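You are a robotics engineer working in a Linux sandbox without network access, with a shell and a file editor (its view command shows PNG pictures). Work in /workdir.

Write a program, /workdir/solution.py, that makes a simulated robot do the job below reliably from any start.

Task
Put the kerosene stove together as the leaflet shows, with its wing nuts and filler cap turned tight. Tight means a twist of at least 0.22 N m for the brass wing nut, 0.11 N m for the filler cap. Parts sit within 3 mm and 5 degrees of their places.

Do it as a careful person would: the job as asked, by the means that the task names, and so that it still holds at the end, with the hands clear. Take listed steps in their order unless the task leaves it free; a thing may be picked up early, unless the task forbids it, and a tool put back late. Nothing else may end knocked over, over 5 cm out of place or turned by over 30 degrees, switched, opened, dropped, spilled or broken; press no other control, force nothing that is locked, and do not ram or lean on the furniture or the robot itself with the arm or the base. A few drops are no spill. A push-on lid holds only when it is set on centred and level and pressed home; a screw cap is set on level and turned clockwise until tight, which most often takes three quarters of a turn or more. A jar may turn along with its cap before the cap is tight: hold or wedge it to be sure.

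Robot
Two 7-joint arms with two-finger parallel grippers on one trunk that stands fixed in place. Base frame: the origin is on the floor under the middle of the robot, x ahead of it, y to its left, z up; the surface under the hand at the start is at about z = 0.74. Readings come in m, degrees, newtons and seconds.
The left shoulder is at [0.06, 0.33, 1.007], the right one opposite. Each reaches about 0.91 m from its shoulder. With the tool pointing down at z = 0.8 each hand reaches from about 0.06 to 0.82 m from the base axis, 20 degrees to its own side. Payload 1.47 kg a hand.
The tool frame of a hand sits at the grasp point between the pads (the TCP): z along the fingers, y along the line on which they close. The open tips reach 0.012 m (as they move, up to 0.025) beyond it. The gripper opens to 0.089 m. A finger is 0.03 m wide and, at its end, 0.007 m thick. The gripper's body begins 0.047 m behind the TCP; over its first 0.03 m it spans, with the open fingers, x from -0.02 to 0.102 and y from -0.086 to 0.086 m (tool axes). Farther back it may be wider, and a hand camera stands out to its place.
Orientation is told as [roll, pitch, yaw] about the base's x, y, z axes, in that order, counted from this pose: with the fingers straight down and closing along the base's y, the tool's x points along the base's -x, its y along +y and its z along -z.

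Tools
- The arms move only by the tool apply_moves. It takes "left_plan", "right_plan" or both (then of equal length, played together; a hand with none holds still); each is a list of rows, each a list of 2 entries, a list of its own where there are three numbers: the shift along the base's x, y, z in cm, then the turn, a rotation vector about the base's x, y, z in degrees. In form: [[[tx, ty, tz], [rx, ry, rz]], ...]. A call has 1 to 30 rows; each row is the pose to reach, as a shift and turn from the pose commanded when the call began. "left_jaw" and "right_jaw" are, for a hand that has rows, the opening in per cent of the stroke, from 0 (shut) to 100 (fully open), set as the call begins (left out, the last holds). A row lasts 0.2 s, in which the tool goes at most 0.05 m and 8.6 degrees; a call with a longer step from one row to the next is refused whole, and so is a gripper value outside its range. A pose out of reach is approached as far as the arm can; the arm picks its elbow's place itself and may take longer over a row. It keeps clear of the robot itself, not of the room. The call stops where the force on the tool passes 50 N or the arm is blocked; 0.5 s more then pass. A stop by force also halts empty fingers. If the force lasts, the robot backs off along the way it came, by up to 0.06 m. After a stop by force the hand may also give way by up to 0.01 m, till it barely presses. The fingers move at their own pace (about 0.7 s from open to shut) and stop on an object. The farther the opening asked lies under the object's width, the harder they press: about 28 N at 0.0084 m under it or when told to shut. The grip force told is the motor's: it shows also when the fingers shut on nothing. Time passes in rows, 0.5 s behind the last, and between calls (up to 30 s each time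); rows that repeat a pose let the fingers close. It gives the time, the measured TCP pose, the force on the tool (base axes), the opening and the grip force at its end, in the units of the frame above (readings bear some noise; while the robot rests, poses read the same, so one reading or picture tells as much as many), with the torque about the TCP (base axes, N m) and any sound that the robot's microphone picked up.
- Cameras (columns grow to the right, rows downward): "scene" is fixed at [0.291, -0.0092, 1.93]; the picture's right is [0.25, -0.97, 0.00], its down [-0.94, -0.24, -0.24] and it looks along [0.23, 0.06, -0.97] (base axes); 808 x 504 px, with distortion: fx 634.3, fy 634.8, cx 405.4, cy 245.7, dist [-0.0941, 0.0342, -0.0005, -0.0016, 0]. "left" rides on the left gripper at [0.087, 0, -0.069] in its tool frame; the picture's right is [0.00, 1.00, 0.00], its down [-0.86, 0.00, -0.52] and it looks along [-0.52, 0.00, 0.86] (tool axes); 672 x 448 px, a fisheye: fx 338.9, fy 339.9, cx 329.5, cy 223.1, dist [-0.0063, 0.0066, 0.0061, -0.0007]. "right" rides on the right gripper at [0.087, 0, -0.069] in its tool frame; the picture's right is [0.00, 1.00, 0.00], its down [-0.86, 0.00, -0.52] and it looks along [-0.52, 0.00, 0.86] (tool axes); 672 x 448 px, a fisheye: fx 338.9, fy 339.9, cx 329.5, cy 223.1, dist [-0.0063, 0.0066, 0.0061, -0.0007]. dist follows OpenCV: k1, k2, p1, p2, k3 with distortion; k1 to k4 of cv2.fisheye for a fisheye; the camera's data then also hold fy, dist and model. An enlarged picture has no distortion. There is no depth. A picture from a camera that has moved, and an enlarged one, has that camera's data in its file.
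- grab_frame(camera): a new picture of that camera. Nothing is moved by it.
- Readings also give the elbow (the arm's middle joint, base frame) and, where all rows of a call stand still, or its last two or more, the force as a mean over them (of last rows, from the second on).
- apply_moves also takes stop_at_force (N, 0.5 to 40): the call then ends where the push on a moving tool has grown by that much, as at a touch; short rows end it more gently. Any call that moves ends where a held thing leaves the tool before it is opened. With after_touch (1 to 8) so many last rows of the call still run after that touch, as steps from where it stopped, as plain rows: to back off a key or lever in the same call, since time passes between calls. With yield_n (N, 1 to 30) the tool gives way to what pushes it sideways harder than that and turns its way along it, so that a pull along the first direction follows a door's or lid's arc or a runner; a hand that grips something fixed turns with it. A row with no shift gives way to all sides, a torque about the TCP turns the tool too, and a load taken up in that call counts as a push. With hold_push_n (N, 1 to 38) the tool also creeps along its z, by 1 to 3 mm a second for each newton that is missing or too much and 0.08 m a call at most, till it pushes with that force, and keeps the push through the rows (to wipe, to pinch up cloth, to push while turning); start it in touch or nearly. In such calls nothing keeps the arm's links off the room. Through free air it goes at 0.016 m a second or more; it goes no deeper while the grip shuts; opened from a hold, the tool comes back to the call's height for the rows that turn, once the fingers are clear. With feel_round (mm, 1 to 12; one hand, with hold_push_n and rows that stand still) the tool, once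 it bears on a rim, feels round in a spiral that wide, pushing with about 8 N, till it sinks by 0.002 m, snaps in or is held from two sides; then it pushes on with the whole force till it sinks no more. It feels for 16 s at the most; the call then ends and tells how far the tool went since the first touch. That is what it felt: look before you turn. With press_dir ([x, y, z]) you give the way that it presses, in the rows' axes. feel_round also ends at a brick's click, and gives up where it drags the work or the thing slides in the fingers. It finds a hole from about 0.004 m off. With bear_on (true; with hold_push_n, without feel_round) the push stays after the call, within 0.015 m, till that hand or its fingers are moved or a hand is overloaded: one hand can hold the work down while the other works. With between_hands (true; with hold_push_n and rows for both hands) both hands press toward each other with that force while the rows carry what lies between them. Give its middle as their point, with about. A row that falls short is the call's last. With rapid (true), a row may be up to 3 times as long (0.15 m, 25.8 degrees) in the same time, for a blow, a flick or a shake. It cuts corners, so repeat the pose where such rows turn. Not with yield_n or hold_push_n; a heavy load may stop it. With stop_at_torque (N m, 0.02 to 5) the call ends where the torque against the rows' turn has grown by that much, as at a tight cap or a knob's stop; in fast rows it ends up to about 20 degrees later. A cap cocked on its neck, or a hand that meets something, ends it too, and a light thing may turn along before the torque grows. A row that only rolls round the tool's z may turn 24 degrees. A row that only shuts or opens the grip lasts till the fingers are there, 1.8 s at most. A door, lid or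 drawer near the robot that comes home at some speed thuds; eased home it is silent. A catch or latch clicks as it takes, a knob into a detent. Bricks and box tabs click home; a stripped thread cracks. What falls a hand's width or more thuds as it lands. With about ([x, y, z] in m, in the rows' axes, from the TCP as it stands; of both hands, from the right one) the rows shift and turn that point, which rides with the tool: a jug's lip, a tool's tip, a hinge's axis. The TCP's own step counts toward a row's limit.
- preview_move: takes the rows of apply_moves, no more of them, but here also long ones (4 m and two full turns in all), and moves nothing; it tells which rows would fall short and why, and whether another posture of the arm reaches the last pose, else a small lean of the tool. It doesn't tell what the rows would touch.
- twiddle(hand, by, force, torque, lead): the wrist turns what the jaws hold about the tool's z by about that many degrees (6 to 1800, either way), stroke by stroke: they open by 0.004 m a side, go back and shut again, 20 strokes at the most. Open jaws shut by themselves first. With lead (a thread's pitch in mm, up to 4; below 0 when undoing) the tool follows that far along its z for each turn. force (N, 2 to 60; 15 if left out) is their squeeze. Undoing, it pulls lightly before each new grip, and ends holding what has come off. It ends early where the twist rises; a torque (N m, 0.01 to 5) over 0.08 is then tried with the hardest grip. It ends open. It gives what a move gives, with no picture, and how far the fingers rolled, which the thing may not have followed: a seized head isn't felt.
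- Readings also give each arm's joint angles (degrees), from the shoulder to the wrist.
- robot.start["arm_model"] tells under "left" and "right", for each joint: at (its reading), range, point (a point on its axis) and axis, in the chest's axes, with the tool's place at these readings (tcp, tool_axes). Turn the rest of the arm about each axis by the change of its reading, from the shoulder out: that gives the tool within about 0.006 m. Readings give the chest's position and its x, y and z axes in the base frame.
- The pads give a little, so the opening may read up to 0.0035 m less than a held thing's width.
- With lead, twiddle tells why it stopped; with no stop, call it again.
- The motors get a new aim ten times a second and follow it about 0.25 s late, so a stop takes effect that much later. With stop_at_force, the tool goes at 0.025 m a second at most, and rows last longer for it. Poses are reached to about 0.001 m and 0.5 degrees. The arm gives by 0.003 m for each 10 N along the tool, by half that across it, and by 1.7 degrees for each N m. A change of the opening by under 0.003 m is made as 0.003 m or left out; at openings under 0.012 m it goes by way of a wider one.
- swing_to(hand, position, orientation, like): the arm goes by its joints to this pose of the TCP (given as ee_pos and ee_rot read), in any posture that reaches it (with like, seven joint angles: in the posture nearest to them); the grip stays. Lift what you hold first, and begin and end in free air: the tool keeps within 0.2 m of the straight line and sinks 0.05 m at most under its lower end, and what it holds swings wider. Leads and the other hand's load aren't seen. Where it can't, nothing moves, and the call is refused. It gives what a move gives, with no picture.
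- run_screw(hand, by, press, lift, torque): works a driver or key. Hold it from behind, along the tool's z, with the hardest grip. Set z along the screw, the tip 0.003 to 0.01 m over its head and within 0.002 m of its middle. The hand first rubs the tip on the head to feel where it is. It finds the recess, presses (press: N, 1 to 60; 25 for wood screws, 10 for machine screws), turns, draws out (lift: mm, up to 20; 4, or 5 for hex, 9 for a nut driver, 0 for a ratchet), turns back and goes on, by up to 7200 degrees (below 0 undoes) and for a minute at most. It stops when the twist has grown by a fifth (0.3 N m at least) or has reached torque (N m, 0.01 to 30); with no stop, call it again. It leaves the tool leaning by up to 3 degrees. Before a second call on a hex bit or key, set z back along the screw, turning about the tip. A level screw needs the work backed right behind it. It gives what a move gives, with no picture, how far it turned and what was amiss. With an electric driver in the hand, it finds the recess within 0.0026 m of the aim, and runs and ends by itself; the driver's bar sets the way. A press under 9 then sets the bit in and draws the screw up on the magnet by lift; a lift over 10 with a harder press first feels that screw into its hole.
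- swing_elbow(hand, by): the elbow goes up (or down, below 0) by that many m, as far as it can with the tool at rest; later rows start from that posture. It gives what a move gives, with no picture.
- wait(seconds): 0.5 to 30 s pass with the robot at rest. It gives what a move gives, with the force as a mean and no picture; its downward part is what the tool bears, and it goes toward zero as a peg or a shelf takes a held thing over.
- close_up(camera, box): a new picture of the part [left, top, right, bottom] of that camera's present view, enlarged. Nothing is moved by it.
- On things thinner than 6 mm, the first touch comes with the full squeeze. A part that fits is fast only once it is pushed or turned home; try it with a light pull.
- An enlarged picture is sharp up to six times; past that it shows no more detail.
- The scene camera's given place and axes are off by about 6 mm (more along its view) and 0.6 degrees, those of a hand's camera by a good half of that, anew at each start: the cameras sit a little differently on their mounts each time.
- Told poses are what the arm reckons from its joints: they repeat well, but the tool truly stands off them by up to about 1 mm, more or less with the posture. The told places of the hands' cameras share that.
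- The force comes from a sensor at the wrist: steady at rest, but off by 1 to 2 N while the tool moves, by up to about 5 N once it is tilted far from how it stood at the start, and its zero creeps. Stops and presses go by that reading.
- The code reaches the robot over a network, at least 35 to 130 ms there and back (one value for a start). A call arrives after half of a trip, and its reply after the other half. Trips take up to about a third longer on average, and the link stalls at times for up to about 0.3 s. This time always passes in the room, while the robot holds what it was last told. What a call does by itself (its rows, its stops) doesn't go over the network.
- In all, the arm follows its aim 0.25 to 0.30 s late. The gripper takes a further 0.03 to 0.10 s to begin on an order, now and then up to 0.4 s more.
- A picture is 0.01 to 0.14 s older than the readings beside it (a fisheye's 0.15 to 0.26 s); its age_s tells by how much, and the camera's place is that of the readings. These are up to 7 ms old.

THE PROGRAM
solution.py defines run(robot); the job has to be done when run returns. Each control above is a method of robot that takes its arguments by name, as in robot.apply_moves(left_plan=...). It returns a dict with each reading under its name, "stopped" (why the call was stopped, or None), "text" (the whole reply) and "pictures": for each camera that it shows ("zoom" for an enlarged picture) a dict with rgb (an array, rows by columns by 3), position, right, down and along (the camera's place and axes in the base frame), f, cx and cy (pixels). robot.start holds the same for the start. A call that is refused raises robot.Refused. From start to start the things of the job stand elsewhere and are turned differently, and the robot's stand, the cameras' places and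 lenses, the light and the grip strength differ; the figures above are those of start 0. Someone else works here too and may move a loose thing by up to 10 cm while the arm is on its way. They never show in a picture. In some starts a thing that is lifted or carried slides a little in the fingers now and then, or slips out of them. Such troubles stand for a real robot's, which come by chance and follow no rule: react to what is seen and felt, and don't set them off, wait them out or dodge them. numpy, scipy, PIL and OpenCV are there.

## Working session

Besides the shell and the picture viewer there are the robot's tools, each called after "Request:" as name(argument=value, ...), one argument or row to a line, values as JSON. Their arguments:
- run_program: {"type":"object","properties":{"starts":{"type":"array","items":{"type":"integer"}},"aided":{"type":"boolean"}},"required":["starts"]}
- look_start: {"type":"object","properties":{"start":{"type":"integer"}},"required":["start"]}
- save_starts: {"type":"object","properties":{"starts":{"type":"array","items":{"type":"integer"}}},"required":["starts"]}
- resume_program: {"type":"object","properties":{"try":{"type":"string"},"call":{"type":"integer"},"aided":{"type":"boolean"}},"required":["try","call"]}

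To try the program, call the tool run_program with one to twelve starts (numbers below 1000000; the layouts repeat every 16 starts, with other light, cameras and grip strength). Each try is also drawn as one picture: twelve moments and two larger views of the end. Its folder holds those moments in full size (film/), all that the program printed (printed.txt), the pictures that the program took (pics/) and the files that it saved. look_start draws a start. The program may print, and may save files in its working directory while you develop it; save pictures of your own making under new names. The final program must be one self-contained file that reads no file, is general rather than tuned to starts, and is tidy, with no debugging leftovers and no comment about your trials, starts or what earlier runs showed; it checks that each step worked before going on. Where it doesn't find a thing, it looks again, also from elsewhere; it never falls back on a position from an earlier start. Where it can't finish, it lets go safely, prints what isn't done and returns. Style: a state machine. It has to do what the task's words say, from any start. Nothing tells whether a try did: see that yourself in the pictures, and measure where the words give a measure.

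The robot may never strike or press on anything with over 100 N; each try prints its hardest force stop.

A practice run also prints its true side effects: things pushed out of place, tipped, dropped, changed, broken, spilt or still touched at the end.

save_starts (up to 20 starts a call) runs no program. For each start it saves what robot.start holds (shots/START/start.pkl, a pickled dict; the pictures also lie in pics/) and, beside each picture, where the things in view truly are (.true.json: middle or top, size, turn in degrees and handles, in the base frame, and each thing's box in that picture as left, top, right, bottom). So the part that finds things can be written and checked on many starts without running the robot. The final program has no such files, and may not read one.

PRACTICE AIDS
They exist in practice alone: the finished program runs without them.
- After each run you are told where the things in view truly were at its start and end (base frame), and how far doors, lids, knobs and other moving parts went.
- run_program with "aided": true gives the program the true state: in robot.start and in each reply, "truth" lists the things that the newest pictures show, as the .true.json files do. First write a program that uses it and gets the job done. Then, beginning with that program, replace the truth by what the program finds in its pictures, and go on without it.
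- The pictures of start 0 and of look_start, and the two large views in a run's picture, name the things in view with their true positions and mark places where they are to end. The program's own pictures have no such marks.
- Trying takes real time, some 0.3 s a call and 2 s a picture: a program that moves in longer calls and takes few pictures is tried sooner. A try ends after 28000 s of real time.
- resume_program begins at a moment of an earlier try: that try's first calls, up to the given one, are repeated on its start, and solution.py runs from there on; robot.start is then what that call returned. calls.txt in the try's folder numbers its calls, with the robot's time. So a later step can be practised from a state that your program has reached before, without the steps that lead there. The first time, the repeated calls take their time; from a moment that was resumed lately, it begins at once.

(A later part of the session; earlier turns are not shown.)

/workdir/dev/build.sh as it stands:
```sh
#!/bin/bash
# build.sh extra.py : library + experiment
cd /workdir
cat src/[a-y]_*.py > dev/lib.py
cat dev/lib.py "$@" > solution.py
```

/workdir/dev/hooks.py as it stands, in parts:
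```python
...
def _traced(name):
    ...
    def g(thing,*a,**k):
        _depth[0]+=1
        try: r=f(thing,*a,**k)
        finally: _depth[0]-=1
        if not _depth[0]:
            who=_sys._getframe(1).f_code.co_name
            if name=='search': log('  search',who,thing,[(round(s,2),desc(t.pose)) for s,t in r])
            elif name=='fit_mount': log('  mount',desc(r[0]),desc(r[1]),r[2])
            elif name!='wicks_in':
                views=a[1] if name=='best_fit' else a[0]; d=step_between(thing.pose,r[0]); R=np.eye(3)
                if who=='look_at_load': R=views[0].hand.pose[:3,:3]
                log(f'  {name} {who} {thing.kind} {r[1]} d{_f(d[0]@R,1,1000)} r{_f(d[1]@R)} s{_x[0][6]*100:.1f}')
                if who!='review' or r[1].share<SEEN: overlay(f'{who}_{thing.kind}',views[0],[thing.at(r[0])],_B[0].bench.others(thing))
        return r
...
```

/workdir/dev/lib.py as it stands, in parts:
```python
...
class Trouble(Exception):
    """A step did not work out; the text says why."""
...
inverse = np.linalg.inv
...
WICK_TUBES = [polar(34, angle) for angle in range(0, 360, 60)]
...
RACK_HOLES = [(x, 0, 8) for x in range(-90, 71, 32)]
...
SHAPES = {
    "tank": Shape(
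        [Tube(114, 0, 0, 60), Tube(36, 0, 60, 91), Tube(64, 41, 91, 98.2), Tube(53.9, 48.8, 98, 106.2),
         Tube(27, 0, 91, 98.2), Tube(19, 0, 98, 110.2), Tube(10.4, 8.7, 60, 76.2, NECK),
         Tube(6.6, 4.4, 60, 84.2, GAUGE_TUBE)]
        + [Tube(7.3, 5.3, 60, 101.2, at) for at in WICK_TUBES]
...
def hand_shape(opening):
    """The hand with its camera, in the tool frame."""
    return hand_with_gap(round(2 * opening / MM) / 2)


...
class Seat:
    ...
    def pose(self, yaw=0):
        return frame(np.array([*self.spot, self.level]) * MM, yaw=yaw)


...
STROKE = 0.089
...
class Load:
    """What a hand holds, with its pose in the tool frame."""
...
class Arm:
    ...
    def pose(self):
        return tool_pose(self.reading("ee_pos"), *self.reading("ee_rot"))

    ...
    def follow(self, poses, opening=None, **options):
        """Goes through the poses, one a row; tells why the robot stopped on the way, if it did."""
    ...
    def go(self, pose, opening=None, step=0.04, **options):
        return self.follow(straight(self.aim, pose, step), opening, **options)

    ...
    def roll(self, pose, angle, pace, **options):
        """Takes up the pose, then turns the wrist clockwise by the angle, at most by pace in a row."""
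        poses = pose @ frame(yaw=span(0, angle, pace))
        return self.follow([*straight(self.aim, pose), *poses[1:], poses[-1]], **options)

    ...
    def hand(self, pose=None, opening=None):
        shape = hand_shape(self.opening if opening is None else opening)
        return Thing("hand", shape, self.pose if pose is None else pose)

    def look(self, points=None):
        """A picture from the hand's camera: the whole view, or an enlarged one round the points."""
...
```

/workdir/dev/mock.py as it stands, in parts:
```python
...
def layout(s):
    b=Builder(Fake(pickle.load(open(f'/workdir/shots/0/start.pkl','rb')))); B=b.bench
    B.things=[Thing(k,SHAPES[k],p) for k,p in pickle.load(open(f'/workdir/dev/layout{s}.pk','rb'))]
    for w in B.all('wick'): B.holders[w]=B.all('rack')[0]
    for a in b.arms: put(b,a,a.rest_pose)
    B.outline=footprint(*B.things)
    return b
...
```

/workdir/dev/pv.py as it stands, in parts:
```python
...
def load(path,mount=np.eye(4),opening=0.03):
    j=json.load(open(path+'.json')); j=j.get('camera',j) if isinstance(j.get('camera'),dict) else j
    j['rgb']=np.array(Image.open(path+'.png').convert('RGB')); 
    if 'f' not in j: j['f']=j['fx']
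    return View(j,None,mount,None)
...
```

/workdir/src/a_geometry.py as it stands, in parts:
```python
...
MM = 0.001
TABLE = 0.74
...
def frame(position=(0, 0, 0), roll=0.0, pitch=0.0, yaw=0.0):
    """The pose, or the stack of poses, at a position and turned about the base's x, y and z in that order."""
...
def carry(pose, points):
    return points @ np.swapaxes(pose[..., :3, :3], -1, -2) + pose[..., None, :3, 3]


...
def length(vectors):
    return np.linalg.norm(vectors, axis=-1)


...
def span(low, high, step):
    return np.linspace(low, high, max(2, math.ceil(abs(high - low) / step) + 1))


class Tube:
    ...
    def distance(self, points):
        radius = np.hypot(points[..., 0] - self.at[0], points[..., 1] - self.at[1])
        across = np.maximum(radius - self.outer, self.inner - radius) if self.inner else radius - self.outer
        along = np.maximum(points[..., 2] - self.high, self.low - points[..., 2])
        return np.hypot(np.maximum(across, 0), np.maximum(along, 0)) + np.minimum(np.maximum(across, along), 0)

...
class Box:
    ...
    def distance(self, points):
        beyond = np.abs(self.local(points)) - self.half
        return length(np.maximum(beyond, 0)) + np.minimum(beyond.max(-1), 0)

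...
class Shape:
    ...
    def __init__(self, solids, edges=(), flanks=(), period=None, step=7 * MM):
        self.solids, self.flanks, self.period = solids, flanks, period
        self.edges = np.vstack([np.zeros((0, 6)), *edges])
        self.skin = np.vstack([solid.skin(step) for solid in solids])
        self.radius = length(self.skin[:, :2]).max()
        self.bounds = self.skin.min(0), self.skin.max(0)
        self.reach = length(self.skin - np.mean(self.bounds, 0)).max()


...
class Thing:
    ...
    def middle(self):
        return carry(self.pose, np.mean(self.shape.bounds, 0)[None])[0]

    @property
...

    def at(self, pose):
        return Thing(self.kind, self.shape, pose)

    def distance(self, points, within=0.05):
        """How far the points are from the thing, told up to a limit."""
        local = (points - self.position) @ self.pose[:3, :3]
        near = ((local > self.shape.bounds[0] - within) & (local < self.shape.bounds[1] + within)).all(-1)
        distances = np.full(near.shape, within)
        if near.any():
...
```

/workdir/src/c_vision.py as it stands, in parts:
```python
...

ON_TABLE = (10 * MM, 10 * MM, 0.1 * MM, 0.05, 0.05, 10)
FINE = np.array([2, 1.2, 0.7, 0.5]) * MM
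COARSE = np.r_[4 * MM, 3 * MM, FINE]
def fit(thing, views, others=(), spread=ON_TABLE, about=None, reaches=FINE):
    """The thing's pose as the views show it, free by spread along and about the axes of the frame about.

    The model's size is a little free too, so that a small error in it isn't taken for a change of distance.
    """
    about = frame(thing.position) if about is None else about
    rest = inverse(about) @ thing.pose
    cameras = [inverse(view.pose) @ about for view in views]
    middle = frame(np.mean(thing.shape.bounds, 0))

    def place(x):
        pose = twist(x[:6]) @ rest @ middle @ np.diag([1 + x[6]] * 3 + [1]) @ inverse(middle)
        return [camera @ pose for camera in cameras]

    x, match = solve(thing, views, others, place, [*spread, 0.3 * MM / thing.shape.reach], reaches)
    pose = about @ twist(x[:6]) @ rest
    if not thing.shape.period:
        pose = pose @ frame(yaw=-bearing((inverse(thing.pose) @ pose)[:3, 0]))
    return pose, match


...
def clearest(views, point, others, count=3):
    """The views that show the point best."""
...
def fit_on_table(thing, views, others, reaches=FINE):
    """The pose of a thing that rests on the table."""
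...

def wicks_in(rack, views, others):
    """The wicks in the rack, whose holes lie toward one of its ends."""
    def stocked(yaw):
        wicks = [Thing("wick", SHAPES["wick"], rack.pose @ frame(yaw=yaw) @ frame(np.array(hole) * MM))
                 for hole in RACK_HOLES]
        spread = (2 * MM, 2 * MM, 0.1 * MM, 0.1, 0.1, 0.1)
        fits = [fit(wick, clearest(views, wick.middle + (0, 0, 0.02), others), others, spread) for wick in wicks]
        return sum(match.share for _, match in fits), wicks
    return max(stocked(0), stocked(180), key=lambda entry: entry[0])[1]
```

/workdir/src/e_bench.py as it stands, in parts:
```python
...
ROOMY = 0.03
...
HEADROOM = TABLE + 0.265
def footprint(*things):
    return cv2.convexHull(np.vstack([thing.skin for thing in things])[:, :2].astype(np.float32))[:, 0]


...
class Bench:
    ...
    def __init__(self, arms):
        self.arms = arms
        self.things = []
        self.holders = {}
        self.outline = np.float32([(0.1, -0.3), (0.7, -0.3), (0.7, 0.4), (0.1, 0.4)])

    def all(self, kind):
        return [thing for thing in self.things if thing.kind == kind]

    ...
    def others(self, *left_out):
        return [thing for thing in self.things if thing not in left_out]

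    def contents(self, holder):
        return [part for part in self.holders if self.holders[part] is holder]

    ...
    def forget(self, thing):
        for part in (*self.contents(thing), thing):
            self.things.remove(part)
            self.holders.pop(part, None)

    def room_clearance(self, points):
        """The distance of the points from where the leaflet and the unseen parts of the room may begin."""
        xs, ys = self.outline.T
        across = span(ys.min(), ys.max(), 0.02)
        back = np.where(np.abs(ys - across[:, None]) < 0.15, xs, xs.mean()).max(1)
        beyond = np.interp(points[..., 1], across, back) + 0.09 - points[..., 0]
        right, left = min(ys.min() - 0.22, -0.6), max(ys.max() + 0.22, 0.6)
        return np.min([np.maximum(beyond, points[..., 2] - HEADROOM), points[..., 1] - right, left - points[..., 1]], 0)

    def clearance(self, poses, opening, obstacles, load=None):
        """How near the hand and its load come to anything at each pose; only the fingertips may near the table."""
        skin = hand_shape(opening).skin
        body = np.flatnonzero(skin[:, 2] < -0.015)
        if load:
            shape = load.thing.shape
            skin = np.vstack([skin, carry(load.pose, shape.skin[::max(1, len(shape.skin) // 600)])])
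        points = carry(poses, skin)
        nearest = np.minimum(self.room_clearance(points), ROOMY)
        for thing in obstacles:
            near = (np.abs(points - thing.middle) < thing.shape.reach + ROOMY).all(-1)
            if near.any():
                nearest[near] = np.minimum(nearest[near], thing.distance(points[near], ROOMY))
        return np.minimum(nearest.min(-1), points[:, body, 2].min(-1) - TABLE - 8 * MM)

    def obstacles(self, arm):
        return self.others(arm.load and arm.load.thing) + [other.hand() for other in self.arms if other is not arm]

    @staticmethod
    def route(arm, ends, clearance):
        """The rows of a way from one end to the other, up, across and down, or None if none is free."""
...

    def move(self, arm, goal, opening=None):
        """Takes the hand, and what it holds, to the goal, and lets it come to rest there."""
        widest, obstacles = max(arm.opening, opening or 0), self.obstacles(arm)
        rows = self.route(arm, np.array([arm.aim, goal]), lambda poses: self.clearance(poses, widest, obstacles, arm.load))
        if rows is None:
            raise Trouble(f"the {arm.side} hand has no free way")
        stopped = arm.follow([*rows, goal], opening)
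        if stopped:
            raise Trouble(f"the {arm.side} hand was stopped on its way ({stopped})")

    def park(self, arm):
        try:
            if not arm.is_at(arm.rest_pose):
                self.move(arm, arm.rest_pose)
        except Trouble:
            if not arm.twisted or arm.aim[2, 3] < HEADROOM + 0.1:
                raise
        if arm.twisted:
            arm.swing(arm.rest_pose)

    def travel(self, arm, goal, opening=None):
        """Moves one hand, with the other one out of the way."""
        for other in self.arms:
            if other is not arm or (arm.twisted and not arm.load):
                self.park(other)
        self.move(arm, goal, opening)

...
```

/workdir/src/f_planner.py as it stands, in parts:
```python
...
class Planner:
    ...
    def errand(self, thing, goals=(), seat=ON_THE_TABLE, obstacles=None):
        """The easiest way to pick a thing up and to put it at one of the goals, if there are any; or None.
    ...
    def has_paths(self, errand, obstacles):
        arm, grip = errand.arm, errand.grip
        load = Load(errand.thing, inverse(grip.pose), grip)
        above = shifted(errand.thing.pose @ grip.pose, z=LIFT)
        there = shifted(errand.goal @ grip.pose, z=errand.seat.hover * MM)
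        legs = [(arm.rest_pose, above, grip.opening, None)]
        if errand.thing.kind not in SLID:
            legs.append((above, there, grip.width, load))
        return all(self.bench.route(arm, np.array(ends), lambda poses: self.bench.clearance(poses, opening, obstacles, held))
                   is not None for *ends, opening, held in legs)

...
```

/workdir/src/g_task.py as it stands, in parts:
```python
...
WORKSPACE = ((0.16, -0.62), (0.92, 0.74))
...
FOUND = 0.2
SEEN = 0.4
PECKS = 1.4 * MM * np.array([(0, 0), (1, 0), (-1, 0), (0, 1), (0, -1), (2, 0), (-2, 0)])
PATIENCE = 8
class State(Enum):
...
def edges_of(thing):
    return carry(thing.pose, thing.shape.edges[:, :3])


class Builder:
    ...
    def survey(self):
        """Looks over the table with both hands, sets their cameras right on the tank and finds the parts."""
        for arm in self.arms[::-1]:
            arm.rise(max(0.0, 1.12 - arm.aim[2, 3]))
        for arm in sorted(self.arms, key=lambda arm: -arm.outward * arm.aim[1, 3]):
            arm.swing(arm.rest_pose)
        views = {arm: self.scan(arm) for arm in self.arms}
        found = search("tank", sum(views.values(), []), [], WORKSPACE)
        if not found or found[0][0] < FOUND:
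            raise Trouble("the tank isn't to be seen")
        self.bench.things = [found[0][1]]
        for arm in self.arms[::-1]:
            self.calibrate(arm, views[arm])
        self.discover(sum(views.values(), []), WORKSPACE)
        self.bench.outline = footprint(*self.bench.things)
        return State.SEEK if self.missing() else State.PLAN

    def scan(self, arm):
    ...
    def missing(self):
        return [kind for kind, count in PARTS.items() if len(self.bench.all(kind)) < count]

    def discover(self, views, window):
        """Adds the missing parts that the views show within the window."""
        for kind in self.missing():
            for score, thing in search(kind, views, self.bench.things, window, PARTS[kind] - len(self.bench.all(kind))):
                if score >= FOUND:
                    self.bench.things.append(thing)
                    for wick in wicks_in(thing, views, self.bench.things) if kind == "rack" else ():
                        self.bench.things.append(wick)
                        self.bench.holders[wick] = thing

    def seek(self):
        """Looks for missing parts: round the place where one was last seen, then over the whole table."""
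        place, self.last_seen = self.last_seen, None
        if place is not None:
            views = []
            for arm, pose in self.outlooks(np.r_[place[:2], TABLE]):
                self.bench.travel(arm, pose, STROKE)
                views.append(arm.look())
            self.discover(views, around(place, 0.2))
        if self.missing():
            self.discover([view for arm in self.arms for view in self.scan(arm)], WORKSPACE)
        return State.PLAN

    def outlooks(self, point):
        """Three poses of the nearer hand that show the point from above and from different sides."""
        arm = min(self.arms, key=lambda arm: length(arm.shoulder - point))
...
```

View /workdir/v/a.png

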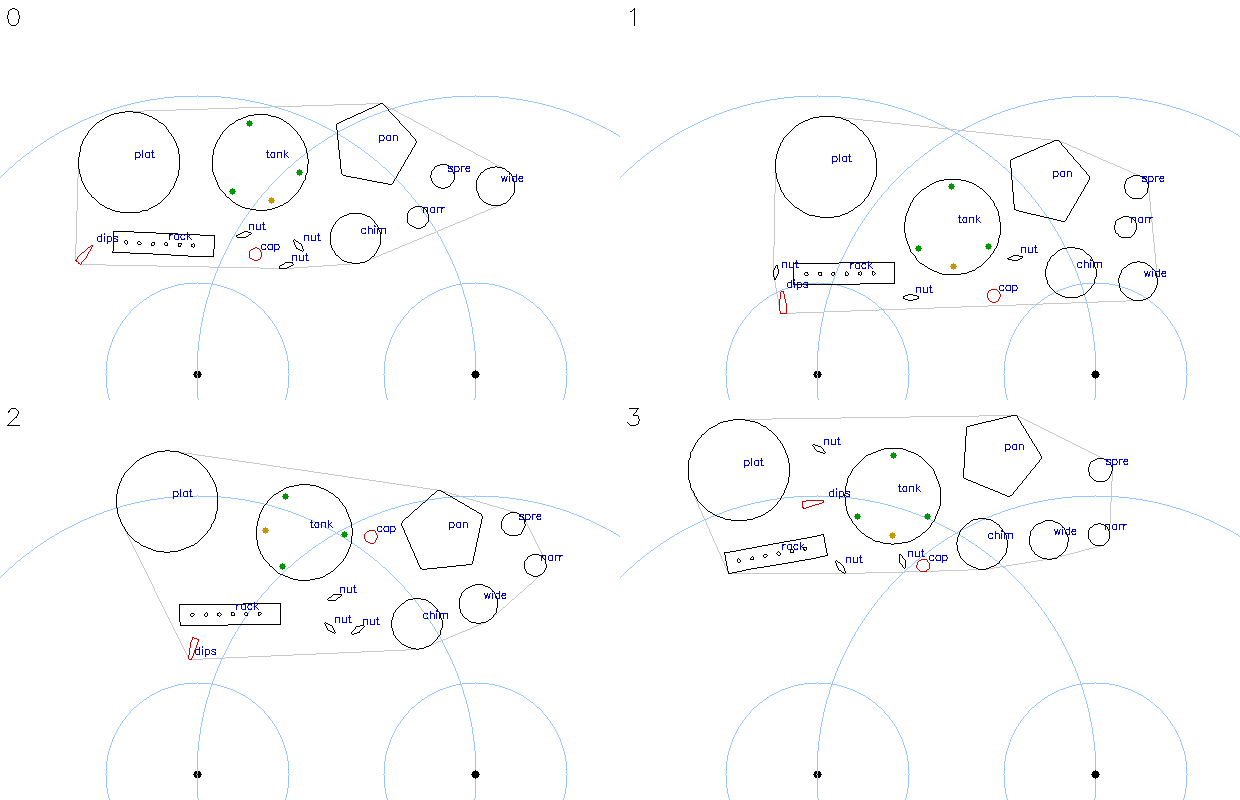

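```bash
cd /workdir && python - <<'E'
import re
p='src/e_bench.py'; s=open(p).read()
s=s.replace('''        self.outline = np.float32([(0.1, -0.3), (0.7, -0.3), (0.7, 0.4), (0.1, 0.4)])

''','''        self.stake_out(np.float32([(0.1, -0.3), (0.7, -0.3), (0.7, 0.4), (0.1, 0.4)]))

    def stake_out(self, outline):
        """Notes the outline, and how far back and to the sides the hands may go."""
        xs, ys = np.linspace(outline, np.roll(outline, 1, 0), 30).reshape(-1, 2).T
        self.outline, self.across = outline, span(ys.min(), ys.max(), 0.02)
        self.back = np.where(np.abs(ys - self.across[:, None]) < 0.15, xs, 0).max(1) + 0.09
        self.sides = min(ys.min() - 0.22, -0.6), max(ys.max() + 0.22, 0.6)

''')
a=s.index('    def room_clearance'); b=s.index('    def obstacles')
s=s[:a]+'''    def clearance(self, poses, opening, obstacles, load=None):
        """How near the hand and its load come to anything at each pose; only the fingertips may near the table."""
        skin = hand_shape(opening).skin
        body = np.flatnonzero(skin[:, 2] < -0.015)
        if load:
            shape = load.thing.shape
            skin = np.vstack([skin, carry(load.pose, shape.skin[::max(1, len(shape.skin) // 600)])])
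        points = carry(poses, skin)
        x, y, z = np.moveaxis(points, -1, 0).copy()
        nearest = np.maximum(np.interp(y, self.across, self.back) - x, z - HEADROOM).clip(max=ROOMY)
        nearest = np.minimum(nearest, np.minimum(y - self.sides[0], self.sides[1] - y))
        for thing in obstacles:
            low, high = thing.extent(ROOMY)
            near = (z < high[2]) & (y > low[1]) & (y < high[1]) & (x > low[0]) & (x < high[0])
            if near.any():
                nearest[near] = np.minimum(nearest[near], thing.distance(points[near], ROOMY))
        return np.minimum(nearest.min(-1), z[:, body].min(-1) - TABLE - 8 * MM)

'''+s[b:]
open(p,'w').write(s)
p='src/a_geometry.py'; s=open(p).read()
s=s.replace('''        self.reach = length(self.skin - np.mean(self.bounds, 0)).max()
''','''        self.middle = np.mean(self.bounds, 0)
        self.reach = length(self.skin - self.middle).max()
''')
s=s.replace('''        return carry(self.pose, np.mean(self.shape.bounds, 0)[None])[0]
''','''        return self.pose[:3, :3] @ self.shape.middle + self.position
''')
s=s.replace('''    def at(self, pose):
        return Thing(self.kind, self.shape, pose)
''','''    def at(self, pose):
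        return Thing(self.kind, self.shape, pose)

    def extent(self, margin):
        """The lowest and the highest corner of an upright box round the thing."""
        half = np.abs(self.pose[:3, :3]) @ (self.shape.bounds[1] - self.shape.middle) + margin
        return self.middle - half, self.middle + half
''')
open(p,'w').write(s)
p='src/c_vision.py'; s=open(p).read()
s=s.replace("frame(np.mean(thing.shape.bounds, 0))","frame(thing.shape.middle)")
open(p,'w').write(s)
p='src/g_task.py'; s=open(p).read()
s=s.replace("self.bench.outline = footprint(*self.bench.things)","self.bench.stake_out(footprint(*self.bench.things))")
open(p,'w').write(s)
p='dev/mock.py'; s=open(p).read()
s=s.replace("B.outline=footprint(*B.things)","B.stake_out(footprint(*B.things))")
open(p,'w').write(s)
E
dev/build.sh dev/hooks.py; cd dev; (time timeout 550 python mock.py 0 1 2 3 4 5 > m1.txt 2>&1 &  timeout 550 python mock.py 6 7 8 9 10 11 > m2.txt 2>&1; wait); cat m1.txt m2.txt
```

```text
0 wick:l1.0 wick:l1.3 wick:l1.5/10° wick:l1.7/10° wick:l1.9 wick:l1.7/10° dips:l9.9/30°>53° cap:r0.0(r75) narr:l0.2 spre:r3.2/20° wide:r4.8/10° chim:l1.5 [nut:r0.9 by 94] [nut:r1.9 by 301] plat:l0.0 nut:l1.0(l220) nut:l1.5/10°(l220) nut:l1.6/10°(l220) pan :l0.0
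1 wick:r3.1/10° NOROUTE wick:r2.1/10° wick:r1.5/10° wick:r0.9 wick:r0.8 wick:r0.8 [dips:l8.0/30° by 612] dips:r10.8/30°>53° cap:l0.6(l75) narr:r0.5 spre:r0.7 wide:r2.9 chim:l1.5 [nut:l0.0 by 98] plat:l0.0 nut:l0.7(r220) nut:r1.2(r220) nut:l2.9/10°(l220) pan :r0.0
2 [tank:l0.3 by 45] wick:l1.0 wick:l1.0 wick:l1.0 wick:l0.9 wick:l0.9 wick:l0.9 dips:l9.4/31°>53° [cap:r0.1 by 294] cap:l1.0(l70) narr:r2.9/20° spre:r3.1/20° wide:r4.6/10° chim:l1.5 [nut:l1.5 by 176] plat:l0.0 nut:l1.8(l220) nut:l3.0(l220) nut:l1.3(l220) pan :r5.1/10°
3 [cap:r1.5 by 368] [nut:r6.7/20° by 435] [nut:r2.6/10° by 449] [tank:l2.2/10° by 120] wick:l0.8 wick:l0.8 wick:l0.8 wick:l0.8 wick:l0.8 wick:l0.8 dips:l9.2/30°>53° cap:r2.1(l75) narr:r3.0/20° spre:r3.6/20° wide:r5.3/20° chim:l1.5 plat:l0.7 nut:l6.5/20°(l220) nut:r5.6/30°(l220) nut:r1.4/10°(l220) pan :r6.4/20°
4 wick:l2.2 wick:l2.3 wick:l2.4 wick:r2.3/10° NOROUTE wick:r1.4/10° wick:r1.2 [rack:r2.3/10° by 20] dips:l10.7/31°>53° cap:l0.9(r75) narr:r0.2 spre:r0.4 wide:r2.0 chim:l1.5 [nut:r1.5/10° by 203] plat:l0.0 nut:l1.2(l220) nut:l2.0(l220) nut:r3.8/10°(r220) pan :r0.0
5 wick:l1.8/10° wick:l2.0 wick:l2.1 wick:l2.2 wick:l2.2 wick:l1.8/10° dips:r10.1/35°>48° cap:l1.0(l70) narr:r0.3 spre:r0.4 wide:r2.4 chim:r1.5 [nut:l2.8 by 161] [nut:l2.3 by 180] plat:l0.0 nut:l0.7(l220) nut:r0.7(l220) nut:l0.9(l220) pan :r0.0
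6 wick:l0.9 wick:l1.0 wick:l1.0 wick:l1.0 wick:l1.0 wick:l1.1 [dips:r5.8/25° by 601] dips:r8.8/30°>53° cap:l0.2(r75) narr:r2.5/10° spre:r3.1/20° wide:l2.8 chim:l1.5 [nut:r0.7 by 164] [nut:r2.9 by 217] plat:l0.0 nut:l2.7(l220) nut:l1.0(l220) nut:r1.1(l220) pan :r2.4
7 [nut:r0.0 by 549] [nut:r3.9 by 279] [tank:l0.4 by 60] wick:l0.8 wick:l0.8 wick:l0.8 wick:l0.8 wick:l0.8 wick:l0.8 dips:l11.3/30°>53° cap:l0.0(r75) narr:r3.0/10° spre:r1.0 wide:r1.6 chim:l1.5 plat:l0.0 nut:l4.0(l220) nut:r2.6(l220) nut:r0.9(l220) pan :r0.1
8 wick:l1.5 wick:l1.6 wick:l1.6 wick:l1.5/10° wick:l1.4 wick:l1.2 [rack:l2.5 by 35] dips:l9.9/30°>53° cap:r0.2(l70) narr:r0.4 spre:r0.2 wide:r1.4 chim:l1.5 [nut:l2.2 by 180] plat:l0.0 nut:r0.7(r220) nut:l1.5(l220) nut:l1.2(r220) pan :r0.0
9 wick:l0.8 wick:l0.9 wick:l0.9 wick:l1.0 wick:l1.0 wick:l1.0 dips:l8.9/29°>53° cap:l1.1(l75) narr:r3.6/20° spre:r4.0/20° wide:l1.4 chim:l1.5 [nut:r2.2 by 260] plat:l0.0 nut:l2.1(l220) nut:l1.5/10°(l220) nut:l1.8/10°(l220) pan :l0.6
10 wick:l1.7 wick:l1.7 wick:l1.7 wick:l1.5/10° wick:l1.4 wick:l1.2 dips:r8.8/30°>53° cap:r0.5(l70) narr:r1.4/10° spre:r2.1/10° wide:l1.4 chim:l1.5 plat:l0.0 nut:l3.5(l220) nut:l3.7(l220) nut:r0.7(l220) pan :l0.3
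11 [cap:l0.0 by 92] [nut:r4.3/20° by 531] [nut:r3.1 by 369] [tank:l1.7/10° by 102] wick:l0.8 wick:l0.8 wick:l0.8 wick:l0.8 wick:l0.8 wick:l0.8 [rack:l0.1 by 35] dips:l8.9/29°>53° cap:l0.0(l70) narr:r4.1/20° spre:r4.7/30° wide:l4.7/10° chim:l1.5 plat:l0.0 nut:l3.3/10°(l220) nut:r6.7/30°(l220) nut:r2.2/10°(l220) pan :r7.7/20°
real	0m51.000s
user	0m50.743s
sys	0m0.060s
```

```bash
cd /workdir && python - <<'E'
p='src/f_planner.py'; s=open(p).read()
s=s.replace('''        load = Load(errand.thing, inverse(grip.pose), grip)
''','''        load = Load(errand.thing, inverse(grip.pose), grip)
        obstacles = obstacles + [other.hand(other.rest_pose, STROKE) for other in self.arms if other is not arm]
''')
open(p,'w').write(s)

p='src/e_bench.py'; s=open(p).read()
a=s.index('    def move(self'); b=s.index('    def park')
s=s[:a]+'''    def move(self, arm, goal, opening=None):
        """Takes the hand, and what it holds, to the goal, if need be by way of its rest pose."""
        widest, obstacles = max(arm.opening, opening or 0), self.obstacles(arm)
        for stops in ([arm.aim, goal], [arm.aim, arm.rest_pose, goal]):
            legs = [self.route(arm, np.array(ends), lambda poses: self.clearance(poses, widest, obstacles, arm.load))
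                    for ends in zip(stops, stops[1:])]
            if all(leg is not None for leg in legs):
                stopped = arm.follow(np.vstack([*legs, goal[None]]), opening)
                if stopped:
                    raise Trouble(f"the {arm.side} hand was stopped on its way ({stopped})")
                return
        raise Trouble(f"the {arm.side} hand has no free way")

'''+s[b:]
open(p,'w').write(s)

p='src/c_vision.py'; s=open(p).read()
a=s.index('def wicks_in')
s=s[:a]+'''def wicks_in(rack, views, others):
    """The wicks that stand in the rack, whose holes lie toward one of its ends."""
    def stocked(yaw):
        wicks = [Thing("wick", SHAPES["wick"], rack.pose @ frame(yaw=yaw) @ frame(np.array(hole) * MM))
                 for hole in RACK_HOLES]
        spread = (MM, MM, 0.1 * MM, 0.1, 0.1, 0.1)
        fits = [fit(wick, clearest(views, wick.middle + (0, 0, 0.02), others), others, spread) for wick in wicks]
        return [(wick, match.share) for wick, (_, match) in zip(wicks, fits) if match.share >= SEEN]
    return [wick for wick, _ in max(stocked(0), stocked(180), key=lambda stock: sum(share for _, share in stock))]
'''
s=s.replace('''ON_TABLE = (10 * MM''','''SEEN = 0.4
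ON_TABLE = (10 * MM''')
open(p,'w').write(s)

p='src/g_task.py'; s=open(p).read()
s=s.replace("SEEN = 0.4\n","")
s=s.replace('''                    self.bench.things.append(thing)
                    for wick in wicks_in(thing, views, self.bench.things) if kind == "rack" else ():
                        self.bench.things.append(wick)
                        self.bench.holders[wick] = thing
''','''                    self.bench.things.append(thing)

    def take_stock(self, rack):
        """Looks at the rack from near by, and notes the wicks in it."""
        for wick in self.bench.contents(rack):
            self.bench.forget(wick)
        views = []
        for arm, pose in self.outlooks(rack.position):
            self.bench.travel(arm, pose, STROKE)
            views.append(arm.look(np.vstack([edges_of(rack), edges_of(rack) + (0, 0, 0.04)])))
        rack.pose = fit_on_table(rack, views, self.bench.others(rack), COARSE)[0]
        for wick in wicks_in(rack, views, self.bench.things):
            self.bench.things.append(wick)
            self.bench.holders[wick] = rack
''')
s=s.replace("return State.SEEK if self.missing() else State.PLAN","return State.SEEK")
s=s.replace('''            self.discover([view for arm in self.arms for view in self.scan(arm)], WORKSPACE)
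''','''            self.discover([view for arm in self.arms for view in self.scan(arm)], WORKSPACE)
        if len(self.bench.all("wick")) < len(WICK_TUBES):
            for rack in self.bench.all("rack"):
                self.take_stock(rack)
''')
open(p,'w').write(s)
E
sed -i "s/elif name!='wicks_in':/elif name=='wicks_in': log('  wicks',[_f(w.position[:2],0,1000) for w in r])\n            else:/" dev/hooks.py
dev/build.sh dev/hooks.py; git add -A src dev/*.py dev/*.sh >/dev/null 2>&1; git commit -qm "state machine"
```

```text
bash: git: command not found
```

Request:
run_program(
  starts=[0,5],
)

```text
start 0: the program ran to its end; ended at 1311 s after 774 calls; force stops 0; side effects: none; picture: runs/028_start0/film.png
truly, at the start (base frame, m): stove tank middle [0.564, 0.18, 0.845], turned -74.0 degrees; stove wick middle [0.374, 0.5, 0.778], turned -93.0 degrees; stove wick middle [0.372, 0.468, 0.778], turned -93.0 degrees; stove wick middle [0.371, 0.436, 0.778], turned -93.0 degrees; stove wick middle [0.369, 0.404, 0.778], turned -93.0 degrees; stove wick middle [0.368, 0.372, 0.778], turned -93.0 degrees; stove wick middle [0.366, 0.34, 0.778], turned -93.0 degrees; fuel dipstick middle [0.347, 0.596, 0.746], turned -128.0 degrees; narrow flame sleeve middle [0.434, -0.197, 0.774], turned -118.0 degrees; flame spreader middle [0.531, -0.257, 0.754], turned 176.0 degrees; wide flame sleeve middle [0.505, -0.381, 0.779], turned 106.0 degrees; stove chimney middle [0.384, -0.048, 0.782], turned -88.0 degrees; stove top plate middle [0.565, 0.492, 0.746], turned 102.0 degrees; pan ring middle [0.605, -0.1, 0.76], turned -84.0 degrees; brass wing nut middle [0.392, 0.222, 0.749], turned -74.0 degrees; brass wing nut middle [0.366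, 0.089, 0.749], turned -141.0 degrees
truly, at the end (base frame, m): stove tank middle [0.57, 0.17, 0.845], turned -66.0 degrees; stove wick middle [0.556, 0.201, 0.83], turned -40.0 degrees; fuel dipstick middle [0.65, 0.126, 0.821], turned 175.0 degrees; narrow flame sleeve middle [0.569, 0.169, 0.872], turned 176.0 degrees; flame spreader middle [0.569, 0.169, 0.912], turned -40.0 degrees; wide flame sleeve middle [0.569, 0.17, 0.877], turned -153.0 degrees; stove chimney middle [0.569, 0.17, 0.88], turned 72.0 degrees; stove top plate middle [0.569, 0.171, 0.936], turned -66.0 degrees; pan ring middle [0.605, -0.1, 0.76], turned -84.0 degrees; brass wing nut middle [0.492, 0.226, 0.942], turned 119.0 degrees; brass wing nut middle [0.657, 0.209, 0.942], turned -174.0 degrees; brass wing nut middle [0.56, 0.074, 0.942], turned -151.0 degrees; filler cap middle [0.485, 0.132, 0.811], turned -91.0 degrees; wick block middle [0.37, 0.41, 0.755], turned -93.0 degrees
#111 DOUBT wick
#409 Setback: the fingers didn't close on the plate.
#520 Setback: the nut isn't where it was.
#714 Setback: the hand was stopped while turning back over the nut.
#723 Setback: the hand met something on its way down to the nut.
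#732 Setback: the hand met something on its way down to the nut.
#741 Setback: the hand met something on its way down to the nut.
#747 Setback: the hand met something on its way down to the nut.
#756 Setback: the hand met something on its way down to the nut.
#764 Setback: the hand met something on its way down to the nut.
#771 Setback: the hand met something on its way down to the nut.
#774 Not done: nut, pan ring.

start 5: the program ran to its end; ended at 510 s after 276 calls; force stops 0; side effects: none; picture: runs/028_start5/film.png
truly, at the start (base frame, m): stove tank middle [0.482, 0.057, 0.845], turned -90.0 degrees; stove wick middle [0.335, 0.479, 0.778], turned -82.0 degrees; stove wick middle [0.34, 0.448, 0.778], turned -82.0 degrees; stove wick middle [0.344, 0.416, 0.778], turned -82.0 degrees; stove wick middle [0.349, 0.384, 0.778], turned -82.0 degrees; stove wick middle [0.353, 0.353, 0.778], turned -82.0 degrees; stove wick middle [0.358, 0.321, 0.778], turned -82.0 degrees; fuel dipstick middle [0.325, 0.311, 0.746], turned -170.0 degrees; narrow flame sleeve middle [0.438, -0.412, 0.774], turned -22.0 degrees; flame spreader middle [0.543, -0.424, 0.754], turned 110.0 degrees; wide flame sleeve middle [0.324, -0.384, 0.779], turned -16.0 degrees; stove chimney middle [0.342, -0.165, 0.782], turned -92.0 degrees; stove top plate middle [0.552, 0.33, 0.746], turned 93.0 degrees; pan ring middle [0.548, -0.227, 0.76], turned -102.0 degrees; brass wing nut middle [0.283, 0.192, 0.749], turned -19.0 degrees; brass wing nut middle [0.318, -0.029, 0.749], turned 110.0 degrees
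truly, at the end (base frame, m): stove tank middle [0.482, 0.057, 0.845], turned -90.0 degrees; stove wick middle [0.482, 0.023, 0.83], turned 76.0 degrees; stove wick middle [0.512, 0.04, 0.83], turned 151.0 degrees; stove wick middle [0.511, 0.074, 0.83], turned 30.0 degrees; stove wick middle [0.483, 0.091, 0.83], turned -90.0 degrees; stove wick middle [0.453, 0.074, 0.83], turned 150.0 degrees; stove wick middle [0.453, 0.04, 0.83], turned 150.0 degrees; fuel dipstick middle [0.325, 0.311, 0.746], turned -170.0 degrees; narrow flame sleeve middle [0.438, -0.412, 0.774], turned -22.0 degrees; flame spreader middle [0.543, -0.424, 0.754], turned 110.0 degrees; wide flame sleeve middle [0.324, -0.384, 0.779], turned -16.0 degrees; stove chimney middle [0.342, -0.165, 0.782], turned -92.0 degrees; stove top plate middle [0.552, 0.33, 0.746], turned 93.0 degrees; pan ring middle [0.548, -0.227, 0.76], turned -102.0 degrees; brass wing nut middle [0.283, 0.192, 0.749], turned -19.0 degrees; brass wing nut middle [0.318, -0.029, 0.749], turned 110.0 degrees
#93 DOUBT wick
#189 Setback: the dipstick isn't where it was.
#227 Setback: the dipstick isn't where it was.
#241 Setback: the dipstick isn't where it was.
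#261 Setback: the fingers didn't close on the dipstick.
#266 Setback: no hand can bring the dipstick to its place.
#268 Setback: no hand can bring the dipstick to its place.
#270 Setback: no hand can bring the dipstick to its place.
#272 Setback: no hand can bring the dipstick to its place.
#276 Not done: dipstick, cap, narrow sleeve, spreader, wide sleeve, chimney, plate, nut, nut, nut, pan ring.
```

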